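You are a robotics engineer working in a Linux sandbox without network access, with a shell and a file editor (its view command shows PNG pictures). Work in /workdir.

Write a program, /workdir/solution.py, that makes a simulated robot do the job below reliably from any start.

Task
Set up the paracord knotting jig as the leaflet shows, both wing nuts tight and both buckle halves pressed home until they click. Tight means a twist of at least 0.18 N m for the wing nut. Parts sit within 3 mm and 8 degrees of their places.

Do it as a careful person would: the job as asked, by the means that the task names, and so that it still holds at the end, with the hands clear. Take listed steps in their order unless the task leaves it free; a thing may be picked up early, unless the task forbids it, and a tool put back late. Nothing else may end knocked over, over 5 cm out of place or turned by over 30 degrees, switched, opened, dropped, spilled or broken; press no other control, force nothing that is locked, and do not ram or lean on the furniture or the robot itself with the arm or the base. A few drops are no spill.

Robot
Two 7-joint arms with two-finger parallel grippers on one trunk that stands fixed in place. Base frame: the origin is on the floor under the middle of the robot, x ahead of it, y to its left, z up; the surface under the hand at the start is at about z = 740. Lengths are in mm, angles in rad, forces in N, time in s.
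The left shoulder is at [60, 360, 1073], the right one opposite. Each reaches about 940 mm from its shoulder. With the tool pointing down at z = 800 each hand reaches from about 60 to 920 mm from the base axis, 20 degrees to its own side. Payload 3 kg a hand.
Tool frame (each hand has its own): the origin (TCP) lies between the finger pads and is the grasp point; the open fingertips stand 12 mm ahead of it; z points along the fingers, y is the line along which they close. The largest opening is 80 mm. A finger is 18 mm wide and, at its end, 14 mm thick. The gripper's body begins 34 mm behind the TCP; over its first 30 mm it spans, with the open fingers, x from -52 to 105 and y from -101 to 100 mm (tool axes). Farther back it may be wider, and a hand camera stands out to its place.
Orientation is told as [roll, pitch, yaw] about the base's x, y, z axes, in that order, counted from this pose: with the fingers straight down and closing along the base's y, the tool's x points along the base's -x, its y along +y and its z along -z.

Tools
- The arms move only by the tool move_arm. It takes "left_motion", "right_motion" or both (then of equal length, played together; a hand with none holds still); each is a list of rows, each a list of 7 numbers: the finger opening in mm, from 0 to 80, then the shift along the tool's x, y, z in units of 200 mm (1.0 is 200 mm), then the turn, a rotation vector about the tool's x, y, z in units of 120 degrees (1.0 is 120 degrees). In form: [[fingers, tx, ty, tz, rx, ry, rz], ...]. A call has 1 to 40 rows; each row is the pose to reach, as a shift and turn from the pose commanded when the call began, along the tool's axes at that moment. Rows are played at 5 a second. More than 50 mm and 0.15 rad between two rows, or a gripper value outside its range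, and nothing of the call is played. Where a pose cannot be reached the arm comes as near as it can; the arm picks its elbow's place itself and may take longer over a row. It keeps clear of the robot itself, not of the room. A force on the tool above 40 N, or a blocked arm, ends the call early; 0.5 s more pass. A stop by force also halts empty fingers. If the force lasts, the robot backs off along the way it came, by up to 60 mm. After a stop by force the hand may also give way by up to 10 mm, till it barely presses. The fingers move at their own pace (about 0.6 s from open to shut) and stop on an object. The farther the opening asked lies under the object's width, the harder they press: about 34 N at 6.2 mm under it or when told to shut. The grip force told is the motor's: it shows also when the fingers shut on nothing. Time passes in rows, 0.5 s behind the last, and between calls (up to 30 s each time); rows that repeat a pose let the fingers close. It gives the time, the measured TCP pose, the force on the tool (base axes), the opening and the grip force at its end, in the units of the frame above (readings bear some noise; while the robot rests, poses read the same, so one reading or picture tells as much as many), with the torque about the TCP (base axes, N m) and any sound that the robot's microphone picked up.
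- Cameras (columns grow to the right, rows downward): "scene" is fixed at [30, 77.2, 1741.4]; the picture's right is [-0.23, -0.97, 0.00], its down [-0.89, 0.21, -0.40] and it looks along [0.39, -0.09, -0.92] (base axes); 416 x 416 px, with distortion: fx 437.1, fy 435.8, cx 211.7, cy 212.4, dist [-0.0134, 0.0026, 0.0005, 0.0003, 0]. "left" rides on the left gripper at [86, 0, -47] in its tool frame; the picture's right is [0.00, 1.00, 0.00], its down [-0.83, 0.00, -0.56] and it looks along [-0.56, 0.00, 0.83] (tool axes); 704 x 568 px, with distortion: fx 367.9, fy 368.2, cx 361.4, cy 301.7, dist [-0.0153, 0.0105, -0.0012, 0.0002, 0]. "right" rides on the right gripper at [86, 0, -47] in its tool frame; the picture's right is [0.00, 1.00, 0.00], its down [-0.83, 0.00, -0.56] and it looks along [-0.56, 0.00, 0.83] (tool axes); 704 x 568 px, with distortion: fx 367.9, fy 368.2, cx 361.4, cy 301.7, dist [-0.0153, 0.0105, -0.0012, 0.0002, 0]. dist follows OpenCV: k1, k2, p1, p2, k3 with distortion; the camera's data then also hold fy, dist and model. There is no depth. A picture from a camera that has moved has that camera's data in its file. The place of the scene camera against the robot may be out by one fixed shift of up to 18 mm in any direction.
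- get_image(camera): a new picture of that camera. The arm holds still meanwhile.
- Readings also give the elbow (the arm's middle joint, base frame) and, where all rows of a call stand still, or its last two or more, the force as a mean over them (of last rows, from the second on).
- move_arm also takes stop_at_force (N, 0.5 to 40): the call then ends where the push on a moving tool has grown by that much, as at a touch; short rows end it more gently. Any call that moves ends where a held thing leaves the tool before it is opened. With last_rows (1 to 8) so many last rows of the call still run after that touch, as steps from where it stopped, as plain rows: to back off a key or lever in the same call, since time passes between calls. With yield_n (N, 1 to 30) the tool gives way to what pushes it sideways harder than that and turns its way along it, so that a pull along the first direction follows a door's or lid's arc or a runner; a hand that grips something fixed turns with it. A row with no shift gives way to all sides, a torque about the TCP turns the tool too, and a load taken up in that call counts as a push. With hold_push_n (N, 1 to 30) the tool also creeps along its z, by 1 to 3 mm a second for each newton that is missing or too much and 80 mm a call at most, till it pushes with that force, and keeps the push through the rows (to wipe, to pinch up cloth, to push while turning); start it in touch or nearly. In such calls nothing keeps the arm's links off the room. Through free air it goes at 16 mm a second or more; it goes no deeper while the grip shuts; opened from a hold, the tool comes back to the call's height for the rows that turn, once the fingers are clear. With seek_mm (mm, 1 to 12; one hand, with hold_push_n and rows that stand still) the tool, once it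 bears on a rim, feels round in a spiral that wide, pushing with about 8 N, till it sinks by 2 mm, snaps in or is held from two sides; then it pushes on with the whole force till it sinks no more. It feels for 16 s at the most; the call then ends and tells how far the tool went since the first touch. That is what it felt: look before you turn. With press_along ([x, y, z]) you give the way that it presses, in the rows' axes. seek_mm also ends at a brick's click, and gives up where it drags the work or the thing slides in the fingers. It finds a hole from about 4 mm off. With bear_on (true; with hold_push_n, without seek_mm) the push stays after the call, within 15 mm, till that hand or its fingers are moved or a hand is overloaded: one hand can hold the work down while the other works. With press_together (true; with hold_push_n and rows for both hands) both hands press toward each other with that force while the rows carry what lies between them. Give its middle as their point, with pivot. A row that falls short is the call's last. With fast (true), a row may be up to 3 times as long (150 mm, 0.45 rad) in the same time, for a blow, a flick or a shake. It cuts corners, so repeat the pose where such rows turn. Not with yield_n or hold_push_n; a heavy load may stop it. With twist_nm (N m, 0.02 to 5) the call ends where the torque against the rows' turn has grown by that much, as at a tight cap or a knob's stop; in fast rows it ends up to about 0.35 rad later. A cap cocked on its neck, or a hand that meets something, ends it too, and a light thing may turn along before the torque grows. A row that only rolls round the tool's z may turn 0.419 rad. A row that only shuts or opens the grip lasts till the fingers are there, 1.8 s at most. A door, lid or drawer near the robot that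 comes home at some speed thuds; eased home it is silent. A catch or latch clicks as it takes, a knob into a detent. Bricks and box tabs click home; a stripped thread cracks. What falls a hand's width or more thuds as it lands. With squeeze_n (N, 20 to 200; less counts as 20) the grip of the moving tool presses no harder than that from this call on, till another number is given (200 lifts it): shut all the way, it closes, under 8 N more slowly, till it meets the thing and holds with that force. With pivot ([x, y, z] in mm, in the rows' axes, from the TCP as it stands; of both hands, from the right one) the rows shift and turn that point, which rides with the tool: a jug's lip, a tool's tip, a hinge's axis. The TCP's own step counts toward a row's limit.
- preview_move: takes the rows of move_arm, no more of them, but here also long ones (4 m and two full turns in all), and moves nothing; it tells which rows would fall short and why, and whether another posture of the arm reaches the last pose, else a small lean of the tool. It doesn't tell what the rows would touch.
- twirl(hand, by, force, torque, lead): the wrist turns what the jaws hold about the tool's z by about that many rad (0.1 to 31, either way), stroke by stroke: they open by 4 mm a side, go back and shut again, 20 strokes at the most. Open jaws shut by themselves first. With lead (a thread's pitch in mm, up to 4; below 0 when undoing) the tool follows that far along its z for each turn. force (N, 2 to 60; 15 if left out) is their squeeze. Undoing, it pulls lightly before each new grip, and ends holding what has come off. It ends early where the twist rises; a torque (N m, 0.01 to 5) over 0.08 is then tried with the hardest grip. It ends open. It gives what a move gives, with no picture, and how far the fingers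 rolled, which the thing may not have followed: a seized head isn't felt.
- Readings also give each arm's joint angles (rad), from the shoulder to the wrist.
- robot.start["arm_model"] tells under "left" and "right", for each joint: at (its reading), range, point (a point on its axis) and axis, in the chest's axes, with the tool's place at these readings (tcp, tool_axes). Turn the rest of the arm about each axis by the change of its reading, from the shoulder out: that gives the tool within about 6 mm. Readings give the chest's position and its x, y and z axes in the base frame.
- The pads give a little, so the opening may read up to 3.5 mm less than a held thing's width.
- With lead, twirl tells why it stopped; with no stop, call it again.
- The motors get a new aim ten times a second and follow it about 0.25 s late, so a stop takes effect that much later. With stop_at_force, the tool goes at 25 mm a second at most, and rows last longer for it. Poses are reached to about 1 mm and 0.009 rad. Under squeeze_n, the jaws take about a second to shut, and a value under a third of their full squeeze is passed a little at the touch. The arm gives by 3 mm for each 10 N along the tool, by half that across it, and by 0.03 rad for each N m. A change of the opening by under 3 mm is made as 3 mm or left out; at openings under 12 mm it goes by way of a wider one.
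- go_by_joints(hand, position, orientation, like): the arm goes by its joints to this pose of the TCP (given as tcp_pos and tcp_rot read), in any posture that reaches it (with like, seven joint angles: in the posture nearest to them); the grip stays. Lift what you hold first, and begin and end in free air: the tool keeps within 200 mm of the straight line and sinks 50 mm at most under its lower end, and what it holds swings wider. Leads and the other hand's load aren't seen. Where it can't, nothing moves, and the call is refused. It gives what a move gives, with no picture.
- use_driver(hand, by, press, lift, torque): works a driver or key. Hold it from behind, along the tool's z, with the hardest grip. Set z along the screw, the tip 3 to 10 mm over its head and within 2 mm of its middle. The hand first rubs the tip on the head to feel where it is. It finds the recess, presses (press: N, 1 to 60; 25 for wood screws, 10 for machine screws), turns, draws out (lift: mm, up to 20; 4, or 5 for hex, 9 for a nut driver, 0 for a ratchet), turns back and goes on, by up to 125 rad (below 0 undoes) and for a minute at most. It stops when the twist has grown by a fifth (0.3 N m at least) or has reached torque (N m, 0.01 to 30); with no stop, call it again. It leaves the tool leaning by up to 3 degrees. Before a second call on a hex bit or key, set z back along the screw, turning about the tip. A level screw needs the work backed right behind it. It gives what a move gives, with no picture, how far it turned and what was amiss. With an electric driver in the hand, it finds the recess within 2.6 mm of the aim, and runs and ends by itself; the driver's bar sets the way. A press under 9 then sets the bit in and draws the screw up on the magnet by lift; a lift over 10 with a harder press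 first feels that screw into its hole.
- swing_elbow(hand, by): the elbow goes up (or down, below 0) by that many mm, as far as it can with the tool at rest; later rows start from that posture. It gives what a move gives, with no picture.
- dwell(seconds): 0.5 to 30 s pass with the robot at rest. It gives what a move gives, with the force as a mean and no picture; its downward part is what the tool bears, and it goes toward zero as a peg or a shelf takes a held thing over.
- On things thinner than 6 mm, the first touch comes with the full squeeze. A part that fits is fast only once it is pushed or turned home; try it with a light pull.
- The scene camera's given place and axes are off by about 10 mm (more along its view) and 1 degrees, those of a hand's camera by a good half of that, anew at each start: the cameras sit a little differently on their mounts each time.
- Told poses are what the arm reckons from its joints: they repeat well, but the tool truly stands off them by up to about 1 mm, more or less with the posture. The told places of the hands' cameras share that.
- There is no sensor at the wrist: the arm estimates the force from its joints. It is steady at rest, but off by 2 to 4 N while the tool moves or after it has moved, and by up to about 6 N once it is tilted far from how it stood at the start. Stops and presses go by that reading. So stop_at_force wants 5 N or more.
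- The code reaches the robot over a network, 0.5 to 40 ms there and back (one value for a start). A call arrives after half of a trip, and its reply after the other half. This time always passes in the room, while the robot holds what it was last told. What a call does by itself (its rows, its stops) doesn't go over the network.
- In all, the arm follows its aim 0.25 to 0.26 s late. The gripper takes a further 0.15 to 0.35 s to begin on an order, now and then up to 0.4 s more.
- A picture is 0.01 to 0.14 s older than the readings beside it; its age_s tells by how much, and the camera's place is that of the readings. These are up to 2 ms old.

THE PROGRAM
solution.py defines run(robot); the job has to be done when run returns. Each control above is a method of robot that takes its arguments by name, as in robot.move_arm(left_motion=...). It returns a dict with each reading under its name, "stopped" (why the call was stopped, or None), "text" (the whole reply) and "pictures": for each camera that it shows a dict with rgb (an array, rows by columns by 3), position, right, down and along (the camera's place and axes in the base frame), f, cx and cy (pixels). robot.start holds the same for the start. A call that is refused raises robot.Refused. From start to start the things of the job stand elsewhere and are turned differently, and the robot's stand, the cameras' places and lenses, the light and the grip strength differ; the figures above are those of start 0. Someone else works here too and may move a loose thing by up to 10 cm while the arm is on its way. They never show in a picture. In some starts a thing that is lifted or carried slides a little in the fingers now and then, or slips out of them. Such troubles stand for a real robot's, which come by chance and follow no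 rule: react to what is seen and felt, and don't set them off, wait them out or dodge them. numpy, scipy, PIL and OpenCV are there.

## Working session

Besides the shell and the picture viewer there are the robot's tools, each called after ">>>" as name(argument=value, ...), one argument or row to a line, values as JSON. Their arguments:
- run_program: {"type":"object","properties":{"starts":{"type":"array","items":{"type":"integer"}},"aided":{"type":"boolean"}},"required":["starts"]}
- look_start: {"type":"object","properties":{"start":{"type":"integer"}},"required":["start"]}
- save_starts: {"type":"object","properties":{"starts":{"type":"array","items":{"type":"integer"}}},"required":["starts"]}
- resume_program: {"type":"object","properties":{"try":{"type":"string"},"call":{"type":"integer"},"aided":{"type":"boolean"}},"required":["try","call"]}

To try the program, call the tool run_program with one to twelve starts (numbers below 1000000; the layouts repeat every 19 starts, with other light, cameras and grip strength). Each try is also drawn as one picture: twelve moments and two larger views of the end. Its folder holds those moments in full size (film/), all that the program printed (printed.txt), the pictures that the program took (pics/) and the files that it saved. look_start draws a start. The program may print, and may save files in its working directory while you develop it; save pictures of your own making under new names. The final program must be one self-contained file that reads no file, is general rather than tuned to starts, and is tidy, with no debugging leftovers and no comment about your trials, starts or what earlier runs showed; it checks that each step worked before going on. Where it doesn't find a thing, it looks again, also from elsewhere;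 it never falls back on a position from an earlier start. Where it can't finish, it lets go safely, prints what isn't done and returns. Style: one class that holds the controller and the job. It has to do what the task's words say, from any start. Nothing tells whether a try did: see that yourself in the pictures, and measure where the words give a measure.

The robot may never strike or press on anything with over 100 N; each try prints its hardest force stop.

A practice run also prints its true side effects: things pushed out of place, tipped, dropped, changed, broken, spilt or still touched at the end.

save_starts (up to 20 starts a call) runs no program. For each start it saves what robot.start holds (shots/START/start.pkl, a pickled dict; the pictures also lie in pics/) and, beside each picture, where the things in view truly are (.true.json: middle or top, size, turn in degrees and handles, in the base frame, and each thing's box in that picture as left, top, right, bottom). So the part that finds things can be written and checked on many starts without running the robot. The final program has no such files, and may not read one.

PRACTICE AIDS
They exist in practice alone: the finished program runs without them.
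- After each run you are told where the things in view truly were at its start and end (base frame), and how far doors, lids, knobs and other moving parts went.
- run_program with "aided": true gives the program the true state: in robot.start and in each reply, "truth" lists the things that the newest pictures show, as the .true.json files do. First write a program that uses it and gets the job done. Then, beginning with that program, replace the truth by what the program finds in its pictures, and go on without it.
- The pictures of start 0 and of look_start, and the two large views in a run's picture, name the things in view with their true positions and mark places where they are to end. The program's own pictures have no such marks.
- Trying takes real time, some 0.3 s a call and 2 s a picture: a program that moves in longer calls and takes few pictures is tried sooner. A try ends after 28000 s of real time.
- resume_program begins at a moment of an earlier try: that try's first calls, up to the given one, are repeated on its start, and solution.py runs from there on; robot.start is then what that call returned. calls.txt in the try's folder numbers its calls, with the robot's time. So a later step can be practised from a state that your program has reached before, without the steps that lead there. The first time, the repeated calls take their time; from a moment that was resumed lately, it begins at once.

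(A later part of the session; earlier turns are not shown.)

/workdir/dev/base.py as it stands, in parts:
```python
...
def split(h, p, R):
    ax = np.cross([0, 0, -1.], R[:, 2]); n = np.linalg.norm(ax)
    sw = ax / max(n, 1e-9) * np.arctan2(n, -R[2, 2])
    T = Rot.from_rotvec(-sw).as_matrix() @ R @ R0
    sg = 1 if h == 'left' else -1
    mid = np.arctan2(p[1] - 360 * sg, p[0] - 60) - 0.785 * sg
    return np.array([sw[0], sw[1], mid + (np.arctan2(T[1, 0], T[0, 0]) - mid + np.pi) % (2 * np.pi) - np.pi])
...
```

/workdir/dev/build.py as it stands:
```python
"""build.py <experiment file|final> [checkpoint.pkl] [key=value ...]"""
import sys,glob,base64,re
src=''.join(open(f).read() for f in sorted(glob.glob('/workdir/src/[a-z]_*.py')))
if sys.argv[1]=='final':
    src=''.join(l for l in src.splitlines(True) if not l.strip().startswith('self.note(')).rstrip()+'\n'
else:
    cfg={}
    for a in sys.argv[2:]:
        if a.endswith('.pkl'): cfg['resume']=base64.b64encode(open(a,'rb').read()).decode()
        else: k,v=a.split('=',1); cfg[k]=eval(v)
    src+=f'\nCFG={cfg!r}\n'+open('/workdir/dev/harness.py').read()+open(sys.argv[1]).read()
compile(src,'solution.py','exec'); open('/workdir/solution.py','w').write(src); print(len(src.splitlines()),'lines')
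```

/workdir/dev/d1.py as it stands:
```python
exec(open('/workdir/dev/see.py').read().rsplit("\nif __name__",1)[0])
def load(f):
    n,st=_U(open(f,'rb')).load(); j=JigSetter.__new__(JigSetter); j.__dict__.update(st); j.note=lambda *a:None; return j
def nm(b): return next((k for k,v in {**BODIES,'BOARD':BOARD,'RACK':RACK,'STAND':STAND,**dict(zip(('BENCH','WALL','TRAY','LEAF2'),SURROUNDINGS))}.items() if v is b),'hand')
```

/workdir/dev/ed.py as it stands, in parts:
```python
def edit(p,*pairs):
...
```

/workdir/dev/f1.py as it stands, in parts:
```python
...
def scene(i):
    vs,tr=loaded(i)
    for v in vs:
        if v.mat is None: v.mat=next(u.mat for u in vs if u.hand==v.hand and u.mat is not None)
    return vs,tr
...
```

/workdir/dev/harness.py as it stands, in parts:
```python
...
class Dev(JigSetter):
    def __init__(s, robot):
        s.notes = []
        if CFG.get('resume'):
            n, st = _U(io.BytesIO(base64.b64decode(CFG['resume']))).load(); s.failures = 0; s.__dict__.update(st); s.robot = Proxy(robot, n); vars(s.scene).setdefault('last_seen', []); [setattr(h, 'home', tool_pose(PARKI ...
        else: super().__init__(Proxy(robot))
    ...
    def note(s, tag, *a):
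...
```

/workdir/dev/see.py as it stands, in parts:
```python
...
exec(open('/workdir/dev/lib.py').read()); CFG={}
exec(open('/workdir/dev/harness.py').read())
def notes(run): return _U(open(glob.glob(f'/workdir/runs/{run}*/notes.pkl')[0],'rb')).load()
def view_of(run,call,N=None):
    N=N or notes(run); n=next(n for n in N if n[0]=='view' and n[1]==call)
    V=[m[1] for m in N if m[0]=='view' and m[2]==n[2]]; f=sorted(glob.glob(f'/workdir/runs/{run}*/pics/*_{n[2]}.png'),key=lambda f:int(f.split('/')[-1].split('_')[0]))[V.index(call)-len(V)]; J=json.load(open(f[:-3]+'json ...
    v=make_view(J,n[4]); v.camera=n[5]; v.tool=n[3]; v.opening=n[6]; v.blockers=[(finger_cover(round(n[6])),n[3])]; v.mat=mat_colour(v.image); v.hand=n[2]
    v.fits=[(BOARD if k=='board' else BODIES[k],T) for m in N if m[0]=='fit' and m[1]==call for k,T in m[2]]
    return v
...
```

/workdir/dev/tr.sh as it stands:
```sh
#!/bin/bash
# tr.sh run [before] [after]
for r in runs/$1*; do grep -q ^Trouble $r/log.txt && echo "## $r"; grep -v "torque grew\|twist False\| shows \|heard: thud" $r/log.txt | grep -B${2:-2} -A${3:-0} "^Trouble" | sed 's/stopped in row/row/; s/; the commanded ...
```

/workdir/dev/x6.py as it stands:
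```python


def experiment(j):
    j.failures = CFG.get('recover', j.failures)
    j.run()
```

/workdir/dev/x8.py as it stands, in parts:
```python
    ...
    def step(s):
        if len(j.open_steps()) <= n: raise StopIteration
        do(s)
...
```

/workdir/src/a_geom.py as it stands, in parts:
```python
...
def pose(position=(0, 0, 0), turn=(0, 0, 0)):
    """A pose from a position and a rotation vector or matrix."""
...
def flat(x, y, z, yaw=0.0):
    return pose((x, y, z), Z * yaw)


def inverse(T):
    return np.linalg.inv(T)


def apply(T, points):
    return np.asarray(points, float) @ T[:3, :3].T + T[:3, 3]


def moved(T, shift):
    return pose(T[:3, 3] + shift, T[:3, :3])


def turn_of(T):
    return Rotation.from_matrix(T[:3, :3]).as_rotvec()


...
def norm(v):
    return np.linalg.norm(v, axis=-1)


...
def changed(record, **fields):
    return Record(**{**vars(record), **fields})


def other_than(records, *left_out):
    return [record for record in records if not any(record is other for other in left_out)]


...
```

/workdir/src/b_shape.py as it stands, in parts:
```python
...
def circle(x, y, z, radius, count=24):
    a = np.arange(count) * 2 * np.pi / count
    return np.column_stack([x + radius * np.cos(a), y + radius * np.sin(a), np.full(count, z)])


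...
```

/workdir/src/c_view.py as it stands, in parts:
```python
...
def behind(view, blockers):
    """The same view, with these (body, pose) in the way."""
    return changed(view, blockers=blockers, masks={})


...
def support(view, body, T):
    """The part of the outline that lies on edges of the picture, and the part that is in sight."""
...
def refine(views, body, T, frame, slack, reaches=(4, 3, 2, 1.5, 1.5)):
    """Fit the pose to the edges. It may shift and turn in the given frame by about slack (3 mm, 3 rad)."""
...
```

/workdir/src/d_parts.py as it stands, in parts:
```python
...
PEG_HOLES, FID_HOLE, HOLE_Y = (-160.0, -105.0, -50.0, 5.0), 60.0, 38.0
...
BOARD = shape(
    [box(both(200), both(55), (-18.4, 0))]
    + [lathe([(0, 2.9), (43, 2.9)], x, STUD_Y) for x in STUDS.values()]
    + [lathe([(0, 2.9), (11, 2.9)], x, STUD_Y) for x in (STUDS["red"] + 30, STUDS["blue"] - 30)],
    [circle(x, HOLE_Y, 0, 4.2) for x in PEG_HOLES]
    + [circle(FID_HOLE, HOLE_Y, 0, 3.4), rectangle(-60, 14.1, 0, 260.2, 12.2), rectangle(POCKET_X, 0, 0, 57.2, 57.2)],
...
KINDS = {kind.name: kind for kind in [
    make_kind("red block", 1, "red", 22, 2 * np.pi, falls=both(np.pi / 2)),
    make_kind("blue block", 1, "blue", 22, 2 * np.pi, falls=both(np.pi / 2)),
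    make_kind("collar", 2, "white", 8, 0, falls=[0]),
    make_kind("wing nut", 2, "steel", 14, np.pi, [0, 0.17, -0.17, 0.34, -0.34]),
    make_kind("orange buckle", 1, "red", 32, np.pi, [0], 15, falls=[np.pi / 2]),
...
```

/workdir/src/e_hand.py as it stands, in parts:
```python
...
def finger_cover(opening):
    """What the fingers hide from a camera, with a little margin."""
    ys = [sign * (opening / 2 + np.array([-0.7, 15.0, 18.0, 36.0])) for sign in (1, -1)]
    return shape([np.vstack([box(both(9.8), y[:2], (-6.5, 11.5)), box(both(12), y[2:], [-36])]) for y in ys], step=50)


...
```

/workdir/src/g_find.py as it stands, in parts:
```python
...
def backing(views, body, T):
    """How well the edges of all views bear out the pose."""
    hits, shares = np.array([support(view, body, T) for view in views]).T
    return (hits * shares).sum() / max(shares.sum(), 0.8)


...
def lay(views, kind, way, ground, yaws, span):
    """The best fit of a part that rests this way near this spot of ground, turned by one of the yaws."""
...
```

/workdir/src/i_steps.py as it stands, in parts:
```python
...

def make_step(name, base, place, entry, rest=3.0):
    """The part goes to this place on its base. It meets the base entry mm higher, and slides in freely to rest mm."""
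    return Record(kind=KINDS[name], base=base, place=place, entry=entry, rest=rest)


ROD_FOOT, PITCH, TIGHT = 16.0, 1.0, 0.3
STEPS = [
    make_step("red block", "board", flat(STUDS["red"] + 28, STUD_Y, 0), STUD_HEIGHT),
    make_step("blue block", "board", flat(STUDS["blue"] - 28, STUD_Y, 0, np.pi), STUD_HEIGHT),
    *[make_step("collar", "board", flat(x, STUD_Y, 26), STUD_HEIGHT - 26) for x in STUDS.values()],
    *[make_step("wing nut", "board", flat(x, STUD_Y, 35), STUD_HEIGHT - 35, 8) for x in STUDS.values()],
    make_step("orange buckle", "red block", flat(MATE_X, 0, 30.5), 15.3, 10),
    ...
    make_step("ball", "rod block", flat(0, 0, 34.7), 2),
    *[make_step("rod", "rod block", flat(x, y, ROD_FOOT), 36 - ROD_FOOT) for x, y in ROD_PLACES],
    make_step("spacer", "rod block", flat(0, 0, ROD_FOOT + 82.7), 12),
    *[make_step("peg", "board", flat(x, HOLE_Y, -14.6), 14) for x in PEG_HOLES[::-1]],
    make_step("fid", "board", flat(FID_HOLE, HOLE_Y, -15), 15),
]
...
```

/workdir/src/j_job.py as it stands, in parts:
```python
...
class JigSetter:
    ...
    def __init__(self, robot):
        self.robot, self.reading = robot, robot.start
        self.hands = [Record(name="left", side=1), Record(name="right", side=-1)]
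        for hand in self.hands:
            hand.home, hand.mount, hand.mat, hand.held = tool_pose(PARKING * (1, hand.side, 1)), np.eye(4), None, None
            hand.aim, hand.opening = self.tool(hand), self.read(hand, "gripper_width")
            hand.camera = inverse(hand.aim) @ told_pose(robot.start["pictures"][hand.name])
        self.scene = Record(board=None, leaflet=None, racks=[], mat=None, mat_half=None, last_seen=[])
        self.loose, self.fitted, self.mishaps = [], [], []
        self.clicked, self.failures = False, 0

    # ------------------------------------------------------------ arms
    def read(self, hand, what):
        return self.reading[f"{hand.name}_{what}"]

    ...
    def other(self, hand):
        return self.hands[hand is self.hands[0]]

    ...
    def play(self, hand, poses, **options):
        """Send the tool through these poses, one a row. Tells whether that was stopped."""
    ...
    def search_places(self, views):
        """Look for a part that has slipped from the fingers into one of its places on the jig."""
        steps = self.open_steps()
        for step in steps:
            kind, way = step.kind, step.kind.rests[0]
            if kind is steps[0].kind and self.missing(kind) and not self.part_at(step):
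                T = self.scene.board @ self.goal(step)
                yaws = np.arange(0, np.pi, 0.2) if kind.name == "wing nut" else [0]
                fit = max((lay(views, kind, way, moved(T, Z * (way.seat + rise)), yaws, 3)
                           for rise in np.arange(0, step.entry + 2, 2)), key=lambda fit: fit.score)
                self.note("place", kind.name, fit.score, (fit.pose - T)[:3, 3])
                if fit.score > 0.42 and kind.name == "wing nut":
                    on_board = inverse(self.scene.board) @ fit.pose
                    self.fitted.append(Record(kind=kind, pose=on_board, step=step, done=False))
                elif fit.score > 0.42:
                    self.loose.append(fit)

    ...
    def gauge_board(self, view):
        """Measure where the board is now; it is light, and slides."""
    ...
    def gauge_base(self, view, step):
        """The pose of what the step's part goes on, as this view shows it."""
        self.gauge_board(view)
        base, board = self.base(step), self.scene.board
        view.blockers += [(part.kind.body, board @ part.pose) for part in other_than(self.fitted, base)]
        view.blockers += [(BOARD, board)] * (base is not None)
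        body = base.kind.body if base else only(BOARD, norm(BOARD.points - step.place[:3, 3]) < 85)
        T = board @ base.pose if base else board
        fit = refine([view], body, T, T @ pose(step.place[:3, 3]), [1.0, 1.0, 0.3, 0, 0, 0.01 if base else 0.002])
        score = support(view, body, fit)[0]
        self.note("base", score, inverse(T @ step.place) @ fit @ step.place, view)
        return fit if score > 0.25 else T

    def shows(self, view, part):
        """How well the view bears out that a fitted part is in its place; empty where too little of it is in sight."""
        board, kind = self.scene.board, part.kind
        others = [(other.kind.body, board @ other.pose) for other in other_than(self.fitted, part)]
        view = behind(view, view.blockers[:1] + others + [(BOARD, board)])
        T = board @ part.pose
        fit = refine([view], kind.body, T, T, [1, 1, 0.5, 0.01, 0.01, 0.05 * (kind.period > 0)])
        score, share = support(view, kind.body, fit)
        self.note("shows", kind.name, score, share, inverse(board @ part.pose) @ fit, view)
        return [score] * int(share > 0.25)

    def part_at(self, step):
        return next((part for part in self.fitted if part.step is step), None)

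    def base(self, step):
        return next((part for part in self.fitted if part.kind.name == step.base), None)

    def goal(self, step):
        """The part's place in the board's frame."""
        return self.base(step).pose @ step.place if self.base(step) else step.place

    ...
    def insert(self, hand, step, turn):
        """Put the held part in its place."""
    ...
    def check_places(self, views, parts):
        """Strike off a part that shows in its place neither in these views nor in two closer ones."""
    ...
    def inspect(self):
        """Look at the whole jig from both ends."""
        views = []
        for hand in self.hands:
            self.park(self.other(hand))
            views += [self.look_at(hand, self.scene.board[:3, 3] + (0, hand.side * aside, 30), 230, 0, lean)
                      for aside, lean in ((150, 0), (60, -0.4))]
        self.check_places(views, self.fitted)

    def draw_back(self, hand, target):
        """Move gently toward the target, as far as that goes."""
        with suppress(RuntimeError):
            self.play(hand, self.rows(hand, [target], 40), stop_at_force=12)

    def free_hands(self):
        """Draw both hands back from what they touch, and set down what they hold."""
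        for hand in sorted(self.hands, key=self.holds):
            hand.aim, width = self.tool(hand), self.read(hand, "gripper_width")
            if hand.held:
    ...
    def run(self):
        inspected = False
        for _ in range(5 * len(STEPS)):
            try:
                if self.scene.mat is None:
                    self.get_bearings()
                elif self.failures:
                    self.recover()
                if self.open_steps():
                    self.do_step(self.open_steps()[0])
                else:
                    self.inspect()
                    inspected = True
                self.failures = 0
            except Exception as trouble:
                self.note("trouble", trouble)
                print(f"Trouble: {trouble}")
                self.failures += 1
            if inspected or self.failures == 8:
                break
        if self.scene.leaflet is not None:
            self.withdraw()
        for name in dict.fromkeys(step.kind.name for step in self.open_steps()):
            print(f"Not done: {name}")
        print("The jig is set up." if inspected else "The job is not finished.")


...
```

View /workdir/dev/v/a.png

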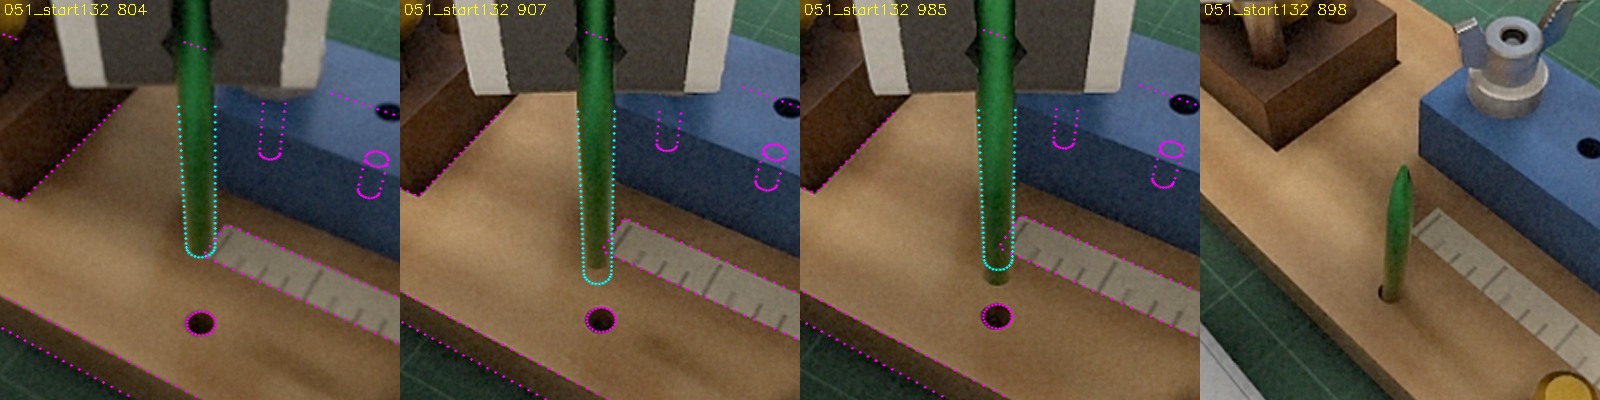

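```bash
cd /workdir; export OMP_NUM_THREADS=1 OPENBLAS_NUM_THREADS=1; cat > dev/t42.py <<'EOF'
"""lean of the fid at the inspection"""
exec(open('/workdir/dev/d1.py').read())
for d in sorted(sum([glob.glob(f'/workdir/runs/{r}*/notes.pkl') for r in sys.argv[1:]],[])):
    run=d.split('/')[3]; N=notes(run); F=[n for n in N if n[0]=='fitted' and len(n[2])==4]
    if not F: continue
    _,_,calls,board,fitted=F[0]
    ck=max(glob.glob(f'/workdir/runs/{run}/ck*.pkl'),key=lambda f:int(f.split('ck')[-1][:-4])); j=load(ck)
    j.fitted=[Record(kind=s.kind,pose=p,step=s) for s,p in fitted]; j.scene.board=board; part=j.fitted[-1]; kind=part.kind
    if kind.name!='fid': continue
    V=[]
    for c in calls:
        v=view_of(run,c,N); j.gauge_board(v); B=j.scene.board
        v=behind(v,v.blockers[:1]+[(o.kind.body,o.pose) for o in j.fitted[:-1]]+[(BOARD,np.eye(4))]); v.camera=inverse(B)@v.camera; v.blockers[0]=(v.blockers[0][0],inverse(B)@v.blockers[0][1]); V.append(v)
    T=part.pose; out=[]
    for t in [(0,0,0),*(0.055*np.array([X,-X,Y,-Y]))]:
        U=T@pose(Z*8,t)@pose(-Z*8)
        fit=refine(V,kind.body,U,U@pose(Z*8),[.5,.5,.5,.03,.03,0],(5,4,3,2,1.5,1.5)); out.append((backing(V,kind.body,fit),fit))
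    s,f=max(out,key=lambda o:o[0]); D=inverse(T)@f
    L=open(f'/workdir/runs/{run}/log.txt').read().split('== 19 fid')[1]; low=[l for l in L.splitlines() if 'lower' in l][0]; pl=[l for l in L.splitlines() if 'plan' in l][0]
    print(run,round(s,2),(apply(D,(0,0,40))-40*Z).round(1),np.degrees(turn_of(D))[:2].round(1),low[12:],pl.split(']')[1])
EOF
python dev/t42.py 051 050 047
```

```text
Traceback (most recent call last):
  File "/workdir/dev/t42.py", line 19, in <module>
    L=open(f'/workdir/runs/{run}/log.txt').read().split('== 19 fid')[1]; low=[l for l in L.splitlines() if 'lower' in l][0]; pl=[l for l in L.splitlines() if 'plan' in l][0]
                                                                             ~~~~~~~~~~~~~~~~~~~~~~~~~~~~~~~~~~~~~~~~~~~^^^
IndexError: list index out of range
```

```bash
cd /workdir; export OMP_NUM_THREADS=1 OPENBLAS_NUM_THREADS=1; sed -i "s/.split('== 19 fid')\[1\]/.split('== 19 fid',1)[1]/" dev/t42.py; python dev/t42.py 051 050 047
```

```text
047_start76 0.72 [-0.4 -0.4 -0.2] [ 0.1 -0. ] lower 0.45 [-0.25  0.34 -0.45]  right cost 2.00 lean 0.00 yaw -0.00
047_start77 0.66 [ 0.  -0.2 -0.3] [0.1 0. ] lower 0.76 [ 0.83  0.62 -0.75]  left cost 3.17 lean 0.00 yaw -0.79
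047_start78 0.7 [-0.1  0.5 -0.2] [-0. -0.] lower 1.22 [-0.36  1.17 -1.22]  right cost 2.17 lean 0.00 yaw -0.00
047_start82 0.67 [ 0.   0.6 -0.5] [-0.3 -0.3] lower 1.22 [-0.31  0.51 -1.22]  right cost 2.76 lean 0.00 yaw 1.05
047_start85 0.65 [-0.   0.2 -0.4] [0.2 0. ] lower 16.36 [  0.77   0.13 -16.35]  right cost 2.64 lean 0.00 yaw 2.36
047_start87 0.73 [ 0.4  0.3 -0.2] [-0.2  0.1] lower 1.32 [ 0.12 -0.22 -1.32]  right cost 2.26 lean 0.00 yaw 1.05
047_start91 0.76 [-0.1 -0.1 -0.3] [-0.3 -0. ] lower 1.0 [ 0.37  0.47 -1.  ]  right cost 1.64 lean 0.00 yaw 0.26
050_start100 0.69 [ 1.4 -0.4 -0.2] [1.2 2.4] lower 0.91 [-0.01 -0.04 -0.91]  right cost 2.24 lean 0.00 yaw 0.52
050_start101 0.8 [-0.5 -0.1 -0.1] [ 0.1 -0.1] lower 0.87 [ 0.68  0.34 -0.87]  right cost 2.76 lean 0.00 yaw 1.05
050_start102 0.76 [ 0.5 -0.3 -0.2] [-0.   0.2] lower 1.34 [ 0.06  0.29 -1.34]  right cost 2.06 lean 0.00 yaw 1.05
050_start107 0.75 [-0.2 -0.8 -0.4] [0.3 0.1] lower 0.79 [ 0.44  0.07 -0.79]  right cost 2.71 lean 0.00 yaw 1.05
050_start111 0.82 [ 0.4  0.4 -0.1] [0.  0.2] lower 1.19 [-0.07 -0.34 -1.19]  right cost 2.41 lean 0.00 yaw 0.79
050_start112 0.77 [ 0.9  0.3 -0. ] [-0.2  0.1] lower 1.16 [ 0.31 -0.33 -1.16]  right cost 1.96 lean 0.00 yaw -0.26
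050_start113 0.73 [ 0.6 -0.2 -0.3] [-0.2  0.4] lower -0.49 [-0.05  0.06  0.49]  right cost 2.09 lean 0.00 yaw 1.05
050_start98 0.74 [ 0.4  0.3 -0.2] [-0.1  0.3] lower 0.6 [-0.04  0.05 -0.6 ]  right cost 2.17 lean 0.00 yaw -0.00
050_start99 0.68 [ 0.5  0.3 -0.4] [-0.2  0.4] lower 1.37 [ 0.16 -0.2  -1.37]  right cost 2.14 lean 0.00 yaw 0.26
051_start120 0.76 [ 0.3 -0.4 -0. ] [0.1 0.1] lower 0.92 [ 1.01  0.46 -0.92]  right cost 2.40 lean 0.00 yaw 1.05
051_start122 0.7 [ 0.  -0.2 -0.3] [0.1 0.1] lower 0.99 [-0.16  0.36 -0.99]  right cost 2.07 lean 0.00 yaw 1.05
051_start123 0.74 [ 0.7 -0.1 -0.2] [-0.1  0.5] lower 0.56 [ 0.36 -0.23 -0.56]  right cost 2.73 lean 0.00 yaw 2.36
051_start124 0.7 [ 0.7 -0.  -0.2] [-0.1  0.3] lower 0.96 [-0.17 -0.39 -0.97]  right cost 2.02 lean 0.00 yaw 0.79
051_start125 0.76 [ 0.2 -0.7 -0.4] [0.2 0.1] lower 0.43 [ 0.44  0.11 -0.43]  right cost 2.18 lean 0.00 yaw 1.05
051_start126 0.72 [ 0.  -0.8 -0.4] [ 0.3 -0.2] lower 1.28 [ 1.01  0.25 -1.28]  right cost 2.57 lean 0.00 yaw 1.05
051_start128 0.77 [-0.5 -0.5 -0.2] [ 0.1 -0.2] lower 0.64 [-0.41 -0.41 -0.65]  right cost 1.32 lean 0.00 yaw 0.26
051_start129 0.77 [-0.  -0.1 -0.2] [-0.1 -0. ] lower 0.57 [-0.37  0.03 -0.57]  right cost 1.64 lean 0.00 yaw 0.79
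051_start130 0.77 [ 0.4  0.  -0.3] [0.  0.2] lower 1.22 [ 0.82 -0.4  -1.22]  right cost 2.49 lean 0.00 yaw 0.79
051_start132 0.71 [ 2.4 -2.3 -0.6] [3.7 4.1] lower 1.58 [ 0.14  0.37 -1.58]  right cost 2.09 lean 0.00 yaw 1.05
```

```bash
cd /workdir; export OMP_NUM_THREADS=1 OPENBLAS_NUM_THREADS=1; cat > /tmp/e1.py <<'EOF'
import sys
sys.path.insert(0,'dev'); from ed import edit
edit('i_steps',
('''def make_step(name, base, place, entry, rest=3.0):
    """The part goes to this place on its base. It meets the base entry mm higher, and slides in freely to rest mm."""
    return Record(kind=KINDS[name], base=base, place=place, entry=entry, rest=rest)
''','''def make_step(name, base, place, entry, rest=3.0, play=0.0):
    """The part goes to this place on its base. It meets the base entry mm higher, and slides in freely to rest mm.

    A thin one may then lean in its hole, any way round, by the angle of its play."""
    axes = circle(0, 0, 0, play, 8 if play else 0)
    leanings = [pose(Z * entry / 2, axis) @ pose(-Z * entry / 2) for axis in axes]
    return Record(kind=KINDS[name], base=base, place=place, entry=entry, rest=rest, leanings=leanings)
'''),
('''flat(x, y, ROD_FOOT), 36 - ROD_FOOT) for''','''flat(x, y, ROD_FOOT), 36 - ROD_FOOT, play=0.04) for'''),
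('''flat(FID_HOLE, HOLE_Y, -15), 15),''','''flat(FID_HOLE, HOLE_Y, -15), 15, play=0.075),'''),
)
edit('j_job',
('''                fit = max((lay(views, kind, way, moved(T, Z * (way.seat + rise)), yaws, 3)
                           for rise in np.arange(0, step.entry + 2, 2)), key=lambda fit: fit.score)
''','''                seats = [pose(Z * rise) for rise in np.arange(0, step.entry + 2, 2)] + step.leanings
                fits = [lay(views, kind, way, T @ seat @ pose(Z * way.seat), yaws, 3) for seat in seats]
                fit = max(fits, key=lambda fit: fit.score)
'''),
(('''    def shows(self, view, part):''','''    def part_at('''),
'''    def gauge_fitted(self, views, part):
        """These views in the board's frame, and the pose in which they show a fitted part."""
        kind, seen = part.kind, []
        others = [(BOARD, np.eye(4))] + [(other.kind.body, other.pose) for other in other_than(self.fitted, part)]
        for view in views:
            back = inverse(view.board)
            blockers = [(finger_cover(round(view.opening)), back @ view.tool), *others]
            seen.append(changed(behind(view, blockers), camera=back @ view.camera))
        tilt = 0.02 if part.step.leanings else 0.01
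        fits = [refine(seen, kind.body, T, T, [1, 1, 0.5, tilt, tilt, 0.05 * (kind.period > 0)])
                for T in part.pose @ np.array([np.eye(4), *part.step.leanings])]
        return seen, max(fits, key=lambda T: backing(seen, kind.body, T))

    def shows(self, view, part):
        """How well the view bears out that a fitted part is in its place; empty where too little of it is in sight."""
        (seen,), fit = self.gauge_fitted([view], part)
        score, share = support(seen, part.kind.body, fit)
        self.note("shows", part.kind.name, score, share, inverse(part.pose) @ fit, view)
        return [score] * int(share > 0.25)

'''),
('''            self.gauge_board(view)
            for part, found in zip(parts, scores):
''','''            self.gauge_board(view)
            view.board = self.scene.board
            for part, found in zip(parts, scores):
'''),
('''        """Look at the whole jig from both ends."""
''','''        """Look at the whole jig from both ends. Tells whether all is well; a fid that leans is to be put in again."""
'''),
('''        self.check_places(views, self.fitted)
''','''        self.check_places(views, self.fitted)
        fid = self.part_at(STEPS[-1])
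        _, fit = self.gauge_fitted(views, fid)
        self.note("fid", np.degrees(turn_of(inverse(fid.pose) @ fit)))
        if norm(turn_of(inverse(fid.pose) @ fit)) < 0.06 or self.straightened == 3:
            return True
        self.straightened += 1
        self.fitted = other_than(self.fitted, fid)
        self.loose.append(Record(kind=fid.kind, way=fid.kind.rests[0], pose=self.scene.board @ fit))
        return False
'''),
('''                    self.inspect()
                    inspected = True
''','''                    inspected = self.inspect()
'''),
('''        self.clicked, self.failures = False, 0
''','''        self.clicked, self.failures, self.straightened = False, 0, 0
'''),
)
edit('/workdir/dev/harness.py',("s.failures = 0; s.__dict__.update(st)","s.failures = s.straightened = 0; s.__dict__.update(st)"))
EOF
python /tmp/e1.py; grep -n "\.score" src/j_job.py; cat dev/x8.py; ls runs/051_start132/ck*; grep -n "" runs/051_start132/calls.txt | sed -n 806,816p | cut -c1-140
```

```text
233:                      if part.kind.name not in wanted or part.score > 0.56 or part.way.seat]
275:                fit = max(fits, key=lambda fit: fit.score)
276:                self.note("place", kind.name, fit.score, (fit.pose - T)[:3, 3])
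277:                if fit.score > 0.42 and kind.name == "wing nut":
280:                elif fit.score > 0.42:
289:        fit = max((lay([view], part.kind, way, ground, yaws, 5) for way in similar), key=lambda fit: fit.score)
290:        self.note("confirm", fit.score, (fit.pose - part.pose)[:2, 3], fit.way is part.way)
291:        if fit.score > 0.3 or backing([view], fit.way.body, fit.pose) > 0.5:  # shadow or glare may hide its colour

def experiment(j):
    """resume; stop after CFG['steps'] more steps"""
    j.failures = CFG.get('recover', 0); n = len(j.open_steps()) - CFG.get('steps', 1); do = j.do_step
    def step(s):
        if len(j.open_steps()) <= n: raise StopIteration
        do(s)
    j.do_step = step
    with suppress(StopIteration): j.run()
runs/051_start132/ck108.pkl
runs/051_start132/ck130.pkl
runs/051_start132/ck162.pkl
runs/051_start132/ck278.pkl
runs/051_start132/ck388.pkl
runs/051_start132/ck446.pkl
runs/051_start132/ck506.pkl
runs/051_start132/ck535.pkl
runs/051_start132/ck560.pkl
runs/051_start132/ck585.pkl
runs/051_start132/ck60.pkl
runs/051_start132/ck608.pkl
runs/051_start132/ck631.pkl
runs/051_start132/ck653.pkl
runs/051_start132/ck679.pkl
runs/051_start132/ck701.pkl
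runs/051_start132/ck728.pkl
runs/051_start132/ck752.pkl
runs/051_start132/ck790.pkl
runs/051_start132/ck82.pkl
runs/051_start132/ck850.pkl
runs/051_start132/ck891.pkl
runs/051_start132/ck928.pkl
runs/051_start132/ck969.pkl
806:806 1398.3 s move_arm
807:807 1400.0 s move_arm
808:808 1401.5 s move_arm
809:809 1402.4 s move_arm
810:810 1403.5 s move_arm
811:811 1404.5 s move_arm
812:812 1404.5 s get_image
813:813 1405.7 s preview_move
814:814 1411.9 s move_arm
815:815 1414.2 s move_arm
816:816 1414.2 s get_image
```

```bash
cd /workdir; export OMP_NUM_THREADS=1 OPENBLAS_NUM_THREADS=1; sed -i 's/StopIteration/KeyboardInterrupt/g' dev/x8.py; grep -l StopIteration dev/x*.py; cat > dev/t43.py <<'EOF'
"""scores of parts that are not (yet) in place, and of those that are"""
exec(open('/workdir/dev/d1.py').read())
import time
neg={'rod':[],'fid':[]}; pos={'rod':[],'fid':[]}
for d in sorted(sum([glob.glob(f'/workdir/runs/{r}*/notes.pkl') for r in sys.argv[1:]],[])):
    run=d.split('/')[3]; N=notes(run); ck=max(glob.glob(f'/workdir/runs/{run}/ck*.pkl'),key=lambda f:int(f.split('ck')[-1][:-4])); j=load(ck)
    for _,_,calls,board,fitted in [n for n in N if n[0]=='fitted']:
        j.fitted=[Record(kind=s.kind,pose=p,step=s) for s,p in fitted]; j.scene.board=board; k=len(fitted)
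        if not (10<=k<=14 or k>=18): continue
        for c in calls:
            v=view_of(run,c,N); j.gauge_board(v); v.board=j.scene.board
            last=j.fitted[-1]
            if last.kind.name in pos: pos[last.kind.name]+=j.shows(v,last)
            nxt=STEPS[k] if k<14 else STEPS[-1] if 18<=k<20 else None
            if nxt: neg[nxt.kind.name]+=j.shows(v,Record(kind=nxt.kind,pose=j.goal(nxt),step=nxt))
for k in pos: print(k,'in',np.sort(pos[k])[:12].round(2),len(pos[k]),'out',np.sort(neg[k])[::-1][:8].round(2),len(neg[k]))
EOF
time python dev/t43.py 051
cat > dev/x11.py <<'EOF'

def experiment(j):
    """fid counted as fitted; inspect, with the truth"""
    j.fitted.append(Record(kind=KINDS['fid'], pose=STEPS[-1].place, step=STEPS[-1], done=True)); j.scene.last_seen=[]
    ins=j.inspect
    def inspect():
        r=ins(); print('TRUTH',[t for t in (j.robot.truth or []) if 'fid' in str(t.get('name')) or 'board' in str(t.get('name'))] if isinstance(j.robot.truth,list) else j.robot.truth); return r
    object.__setattr__(j,'inspect',inspect); j.checkpoint=lambda:None
    j.run()
EOF
python dev/build.py dev/x11.py runs/051_start132/ck850.pkl verbose=1
```

```text
rod in [0.44 0.49 0.52 0.53 0.55 0.55 0.58 0.58 0.59 0.59 0.59 0.59] 40 out [0.3  0.29 0.29 0.27 0.27 0.27 0.27 0.26] 40
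fid in [0.46 0.55 0.55 0.56 0.57 0.6  0.6  0.63 0.64 0.64 0.67 0.68] 53 out [] 0
2120 lines
real	1m18.193s
user	1m19.031s
sys	0m0.556s
```

>>> resume_program(
  try="051_start132",
  call=850,
  aided=true,
)

```text
start 132: the program ran to its end; ended at 1606 s after 111 calls; force stops 0; side effects: none; picture: runs/052_start132/film.png
truly, at the start (base frame, mm): jig board middle [510.0, 25.0, 772.0], turned -90.0 degrees; red end block middle [377.0, 197.0, 763.0], turned 15.0 degrees; nylon collar middle [353.0, 137.0, 744.0], turned -21.0 degrees; blue end block middle [314.0, -108.0, 764.0], turned -76.0 degrees; rod block middle [394.0, 65.0, 758.0], turned -174.0 degrees; knotting rod middle [510.0, 349.0, 792.0], turned -90.0 degrees; cord peg middle [368.0, 407.0, 760.0], turned -157.0 degrees; knotting rod middle [510.0, 301.0, 792.0], turned -90.0 degrees; cord peg middle [285.0, 143.0, 760.0], turned 1.0 degrees; knotting rod middle [460.0, 349.0, 792.0], turned -90.0 degrees; cord peg middle [301.0, 392.0, 760.0], turned 27.0 degrees; knotting rod middle [460.0, 301.0, 792.0], turned -90.0 degrees; cord peg middle [571.0, 289.0, 747.0], turned 88.0 degrees; core ball middle [360.0, -203.0, 754.0], turned -20.0 degrees; rod spacer middle [304.0, 60.0, 745.0], turned -165.0 degrees; lacing fid middle [510.0, -253.0, 784.0], turned -90.0 degrees
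truly, at the end (base frame, mm): jig board middle [509.0, 27.0, 772.0], turned -90.0 degrees; red end block middle [487.0, 174.0, 783.0], turned -90.0 degrees; nylon collar middle [487.0, 202.0, 790.0], turned -36.0 degrees; blue end block middle [486.0, -17.0, 784.0], turned 90.0 degrees; nylon collar middle [487.0, -45.0, 790.0], turned 125.0 degrees; rod block middle [509.0, -123.0, 764.0], turned 90.0 degrees; knotting rod middle [494.0, -109.0, 809.0], turned 180.0 degrees; cord peg middle [547.0, 77.0, 766.0], turned -67.0 degrees; knotting rod middle [494.0, -138.0, 809.0], turned -60.0 degrees; cord peg middle [547.0, 22.0, 766.0], turned -29.0 degrees; knotting rod middle [523.0, -109.0, 809.0], turned 135.0 degrees; cord peg middle [547.0, 132.0, 766.0], turned 28.0 degrees; knotting rod middle [523.0, -138.0, 809.0], turned -45.0 degrees; cord peg middle [547.0, 188.0, 766.0], turned -56.0 degrees; core ball middle [509.0, -123.0, 795.0], turned -51.0 degrees; rod spacer middle [509.0, -123.0, 849.0], turned 90.0 degrees
 891 1492.0 stock [509.  27.] 2  MISSING []
 913 1516.8 fid [-1.13 -5.19 -0.04]
TRUTH [{'name': 'jig board', 'centre': [509.0, 27.0, 772.0], 'size': [400.0, 110.0, 64.0], 'yaw': -90.0, 'tilt': 0, 'foot_top_z': [740.0, 804.0]}]
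 913 1516.8 == 19 fid
 913 1516.8 plan fid [547. -33. 746.] left cost 2.86 lean 0.00 yaw -2.36
 929 1553.9 load 0.7 [-0.07  0.   -0.4 ] [-0.  0.  0.] -0.2
 931 1558.5 mouth False 10.26
 932 1560.2 lower 0.16 [-0.2  -0.07 -0.16]
 936 1563.1 shows 0.69 0.79 [ 0.1  0.1 -0.1] [ 0.1 -0.   0. ]
 955 1584.8 fid [0.02 0.13 0.  ]
TRUTH [{'name': 'jig board', 'centre': [509.0, 27.0, 772.0], 'size': [400.0, 110.0, 64.0], 'yaw': -90.0, 'tilt': 0, 'foot_top_z': [740.0, 804.0]}]
The jig is set up.
```

```bash
cd /workdir; dev/tr.sh 051_start124 5 4; dev/tr.sh 051_start130 5 6; dev/tr.sh 051_start123 5 5
```

```text
## runs/051_start124
 79 119.3 lower -0.1 [-0.31 0.42 0.1 ]
 83 122.4 == 1 blue block
 83 122.4 plan blue block [420. -118. 740.] right cost 0.85 lean 0.00 yaw 1.56
 102 152.6 plan blue block [460. 216. 740.] left cost 1.96 lean 0.00 yaw -0.52
 109 167.1 confirm 0.03 [-4.61 -1.28] True
Trouble: the blue block was not found
 150 228.5 place blue block 0.04 [4.26 -1.09 30. ]
 150 228.5 stock [610. 26.] 2 blu66 rod73 spa71 bal70 col70 col65 ora65 pur61 peg60 peg60 peg57 peg55 fid80 rod66 rod54 rod53 rod5
 150 228.5 == 1 blue block
 150 228.5 plan blue block [423. 282. 740.] right cost 2.86 lean 0.00 yaw 2.62
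 219 357.8 mouth False 13.1
 220 359.8 lower -0.1 [-0.1 0.25 0.1 ]
 224 362.7 == 4 wing nut
 224 362.7 plan wing nut [496. -182. 748.] right cost 6.00 lean 0.35 yaw 3.54
 [236 move_arm] row 3 (right hand): the held thing left the tool
Trouble: row 3 (right hand): the held thing left the tool
 277 429.2 place wing nut 0.2 [2.72 2.51 0. ]
 277 429.2 place wing nut 0.25 [-2.92 2.78 0. ]
 277 429.2 stock [610. 26.] 2 rod73 spa72 bal71 ora66 pur62 peg60 peg59 peg58 peg55 fid82 rod65 rod53 rod52 rod52 win59 win59 MISS
 277 429.2 == 4 wing nut
 383 701.2 strokes 11
 386 703.2 == 5 wing nut
 386 703.2 plan wing nut [520. -172. 749.] right cost 6.06 lean -0.52 yaw 1.70
 393 719.6 confirm 0.7 [0.14 0.21] False
 [399 move_arm] row 3 (right hand): the held thing left the tool
Trouble: row 3 (right hand): the held thing left the tool
 440 772.8 place wing nut 0.25 [-4.01 2.49 2. ]
 440 772.8 stock [610. 25.] 2 rod75 spa72 bal73 ora67 pur62 peg61 peg59 peg58 peg55 fid82 rod66 rod54 rod53 rod52 win60 MISSING []
 440 772.8 == 5 wing nut
 440 772.8 plan wing nut [520. -162. 748.] right cost 3.66 lean 0.18 yaw -0.08
## runs/051_start130
 308 540.6 confirm 0.45 [1.04 -2.05] False
 308 540.6 plan wing nut [556. -96. 748.] left cost 9.61 lean 0.18 yaw -2.13
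 312 543.2 confirm 0.49 [0.02 0.3 ] True
 [318 move_arm] row 1 (left hand): the held thing left the tool
 318 552.7 width 23.8 34.5 [565.4 -82. 758. ]
Trouble: the left hand missed the wing nut
 359 601.8 place wing nut 0.21 [-3. 3. 0.]
 359 601.8 stock [710. 24.] 2 rod72 spa63 bal70 ora67 pur57 peg59 peg57 peg56 peg56 fid82 rod57 rod56 rod55 rod54 win50 MISSING []
 359 601.8 == 5 wing nut
 359 601.8 plan wing nut [565. -102. 749.] right cost 4.29 lean 0.52 yaw -0.71
 376 656.8 plan wing nut [549. -81. 748.] left cost 4.41 lean 0.50 yaw 0.52
 383 673.2 confirm 0.49 [0.85 -1.52] False
## runs/051_start123
 402 780.5 twist True 0.57
 403 781.8 strokes 11
 406 783.8 == 6 orange buckle
 406 783.8 plan orange buckle [370. -339. 745.] right cost 2.40 lean -0.18 yaw 0.65
 413 795.5 width 21.1 30.0 [350.7 -352.7 755.6]
Trouble: the right hand missed the orange buckle
 454 839.5 place orange buckle 0.3 [-2.2 -2.68 4. ]
 454 839.5 stock [508. 23.] 2 rod76 spa75 bal71 ora68 pur62 peg68 peg66 peg65 peg58 fid78 rod75 rod73 rod67 rod61 MISSING []
 454 839.5 == 6 orange buckle
 454 839.5 plan orange buckle [419. -369. 745.] right cost 2.05 lean 0.00 yaw -0.93
 [465 move_arm] row 28 (right hand): the held thing left the tool
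Trouble: row 28 (right hand): the held thing left the tool
 506 931.9 place orange buckle 0.31 [-3.29 0.7 2. ]
 506 931.9 stock [507. 24.] 2 rod77 spa61 bal73 ora68 pur64 peg73 peg70 peg66 peg62 fid69 rod73 rod69 rod69 rod67 MISSING []
 506 931.9 == 6 orange buckle
 506 931.9 plan orange buckle [324. -142. 745.] right cost 5.87 lean 0.20 yaw 0.89
 519 972.0 load 0.61 [0.8 -0.03 -0.89] [-0. -0. 0.] -1.2
```

```bash
cd /workdir; export OMP_NUM_THREADS=1 OPENBLAS_NUM_THREADS=1; python dev/build.py dev/x6.py
```

```text
2116 lines
```

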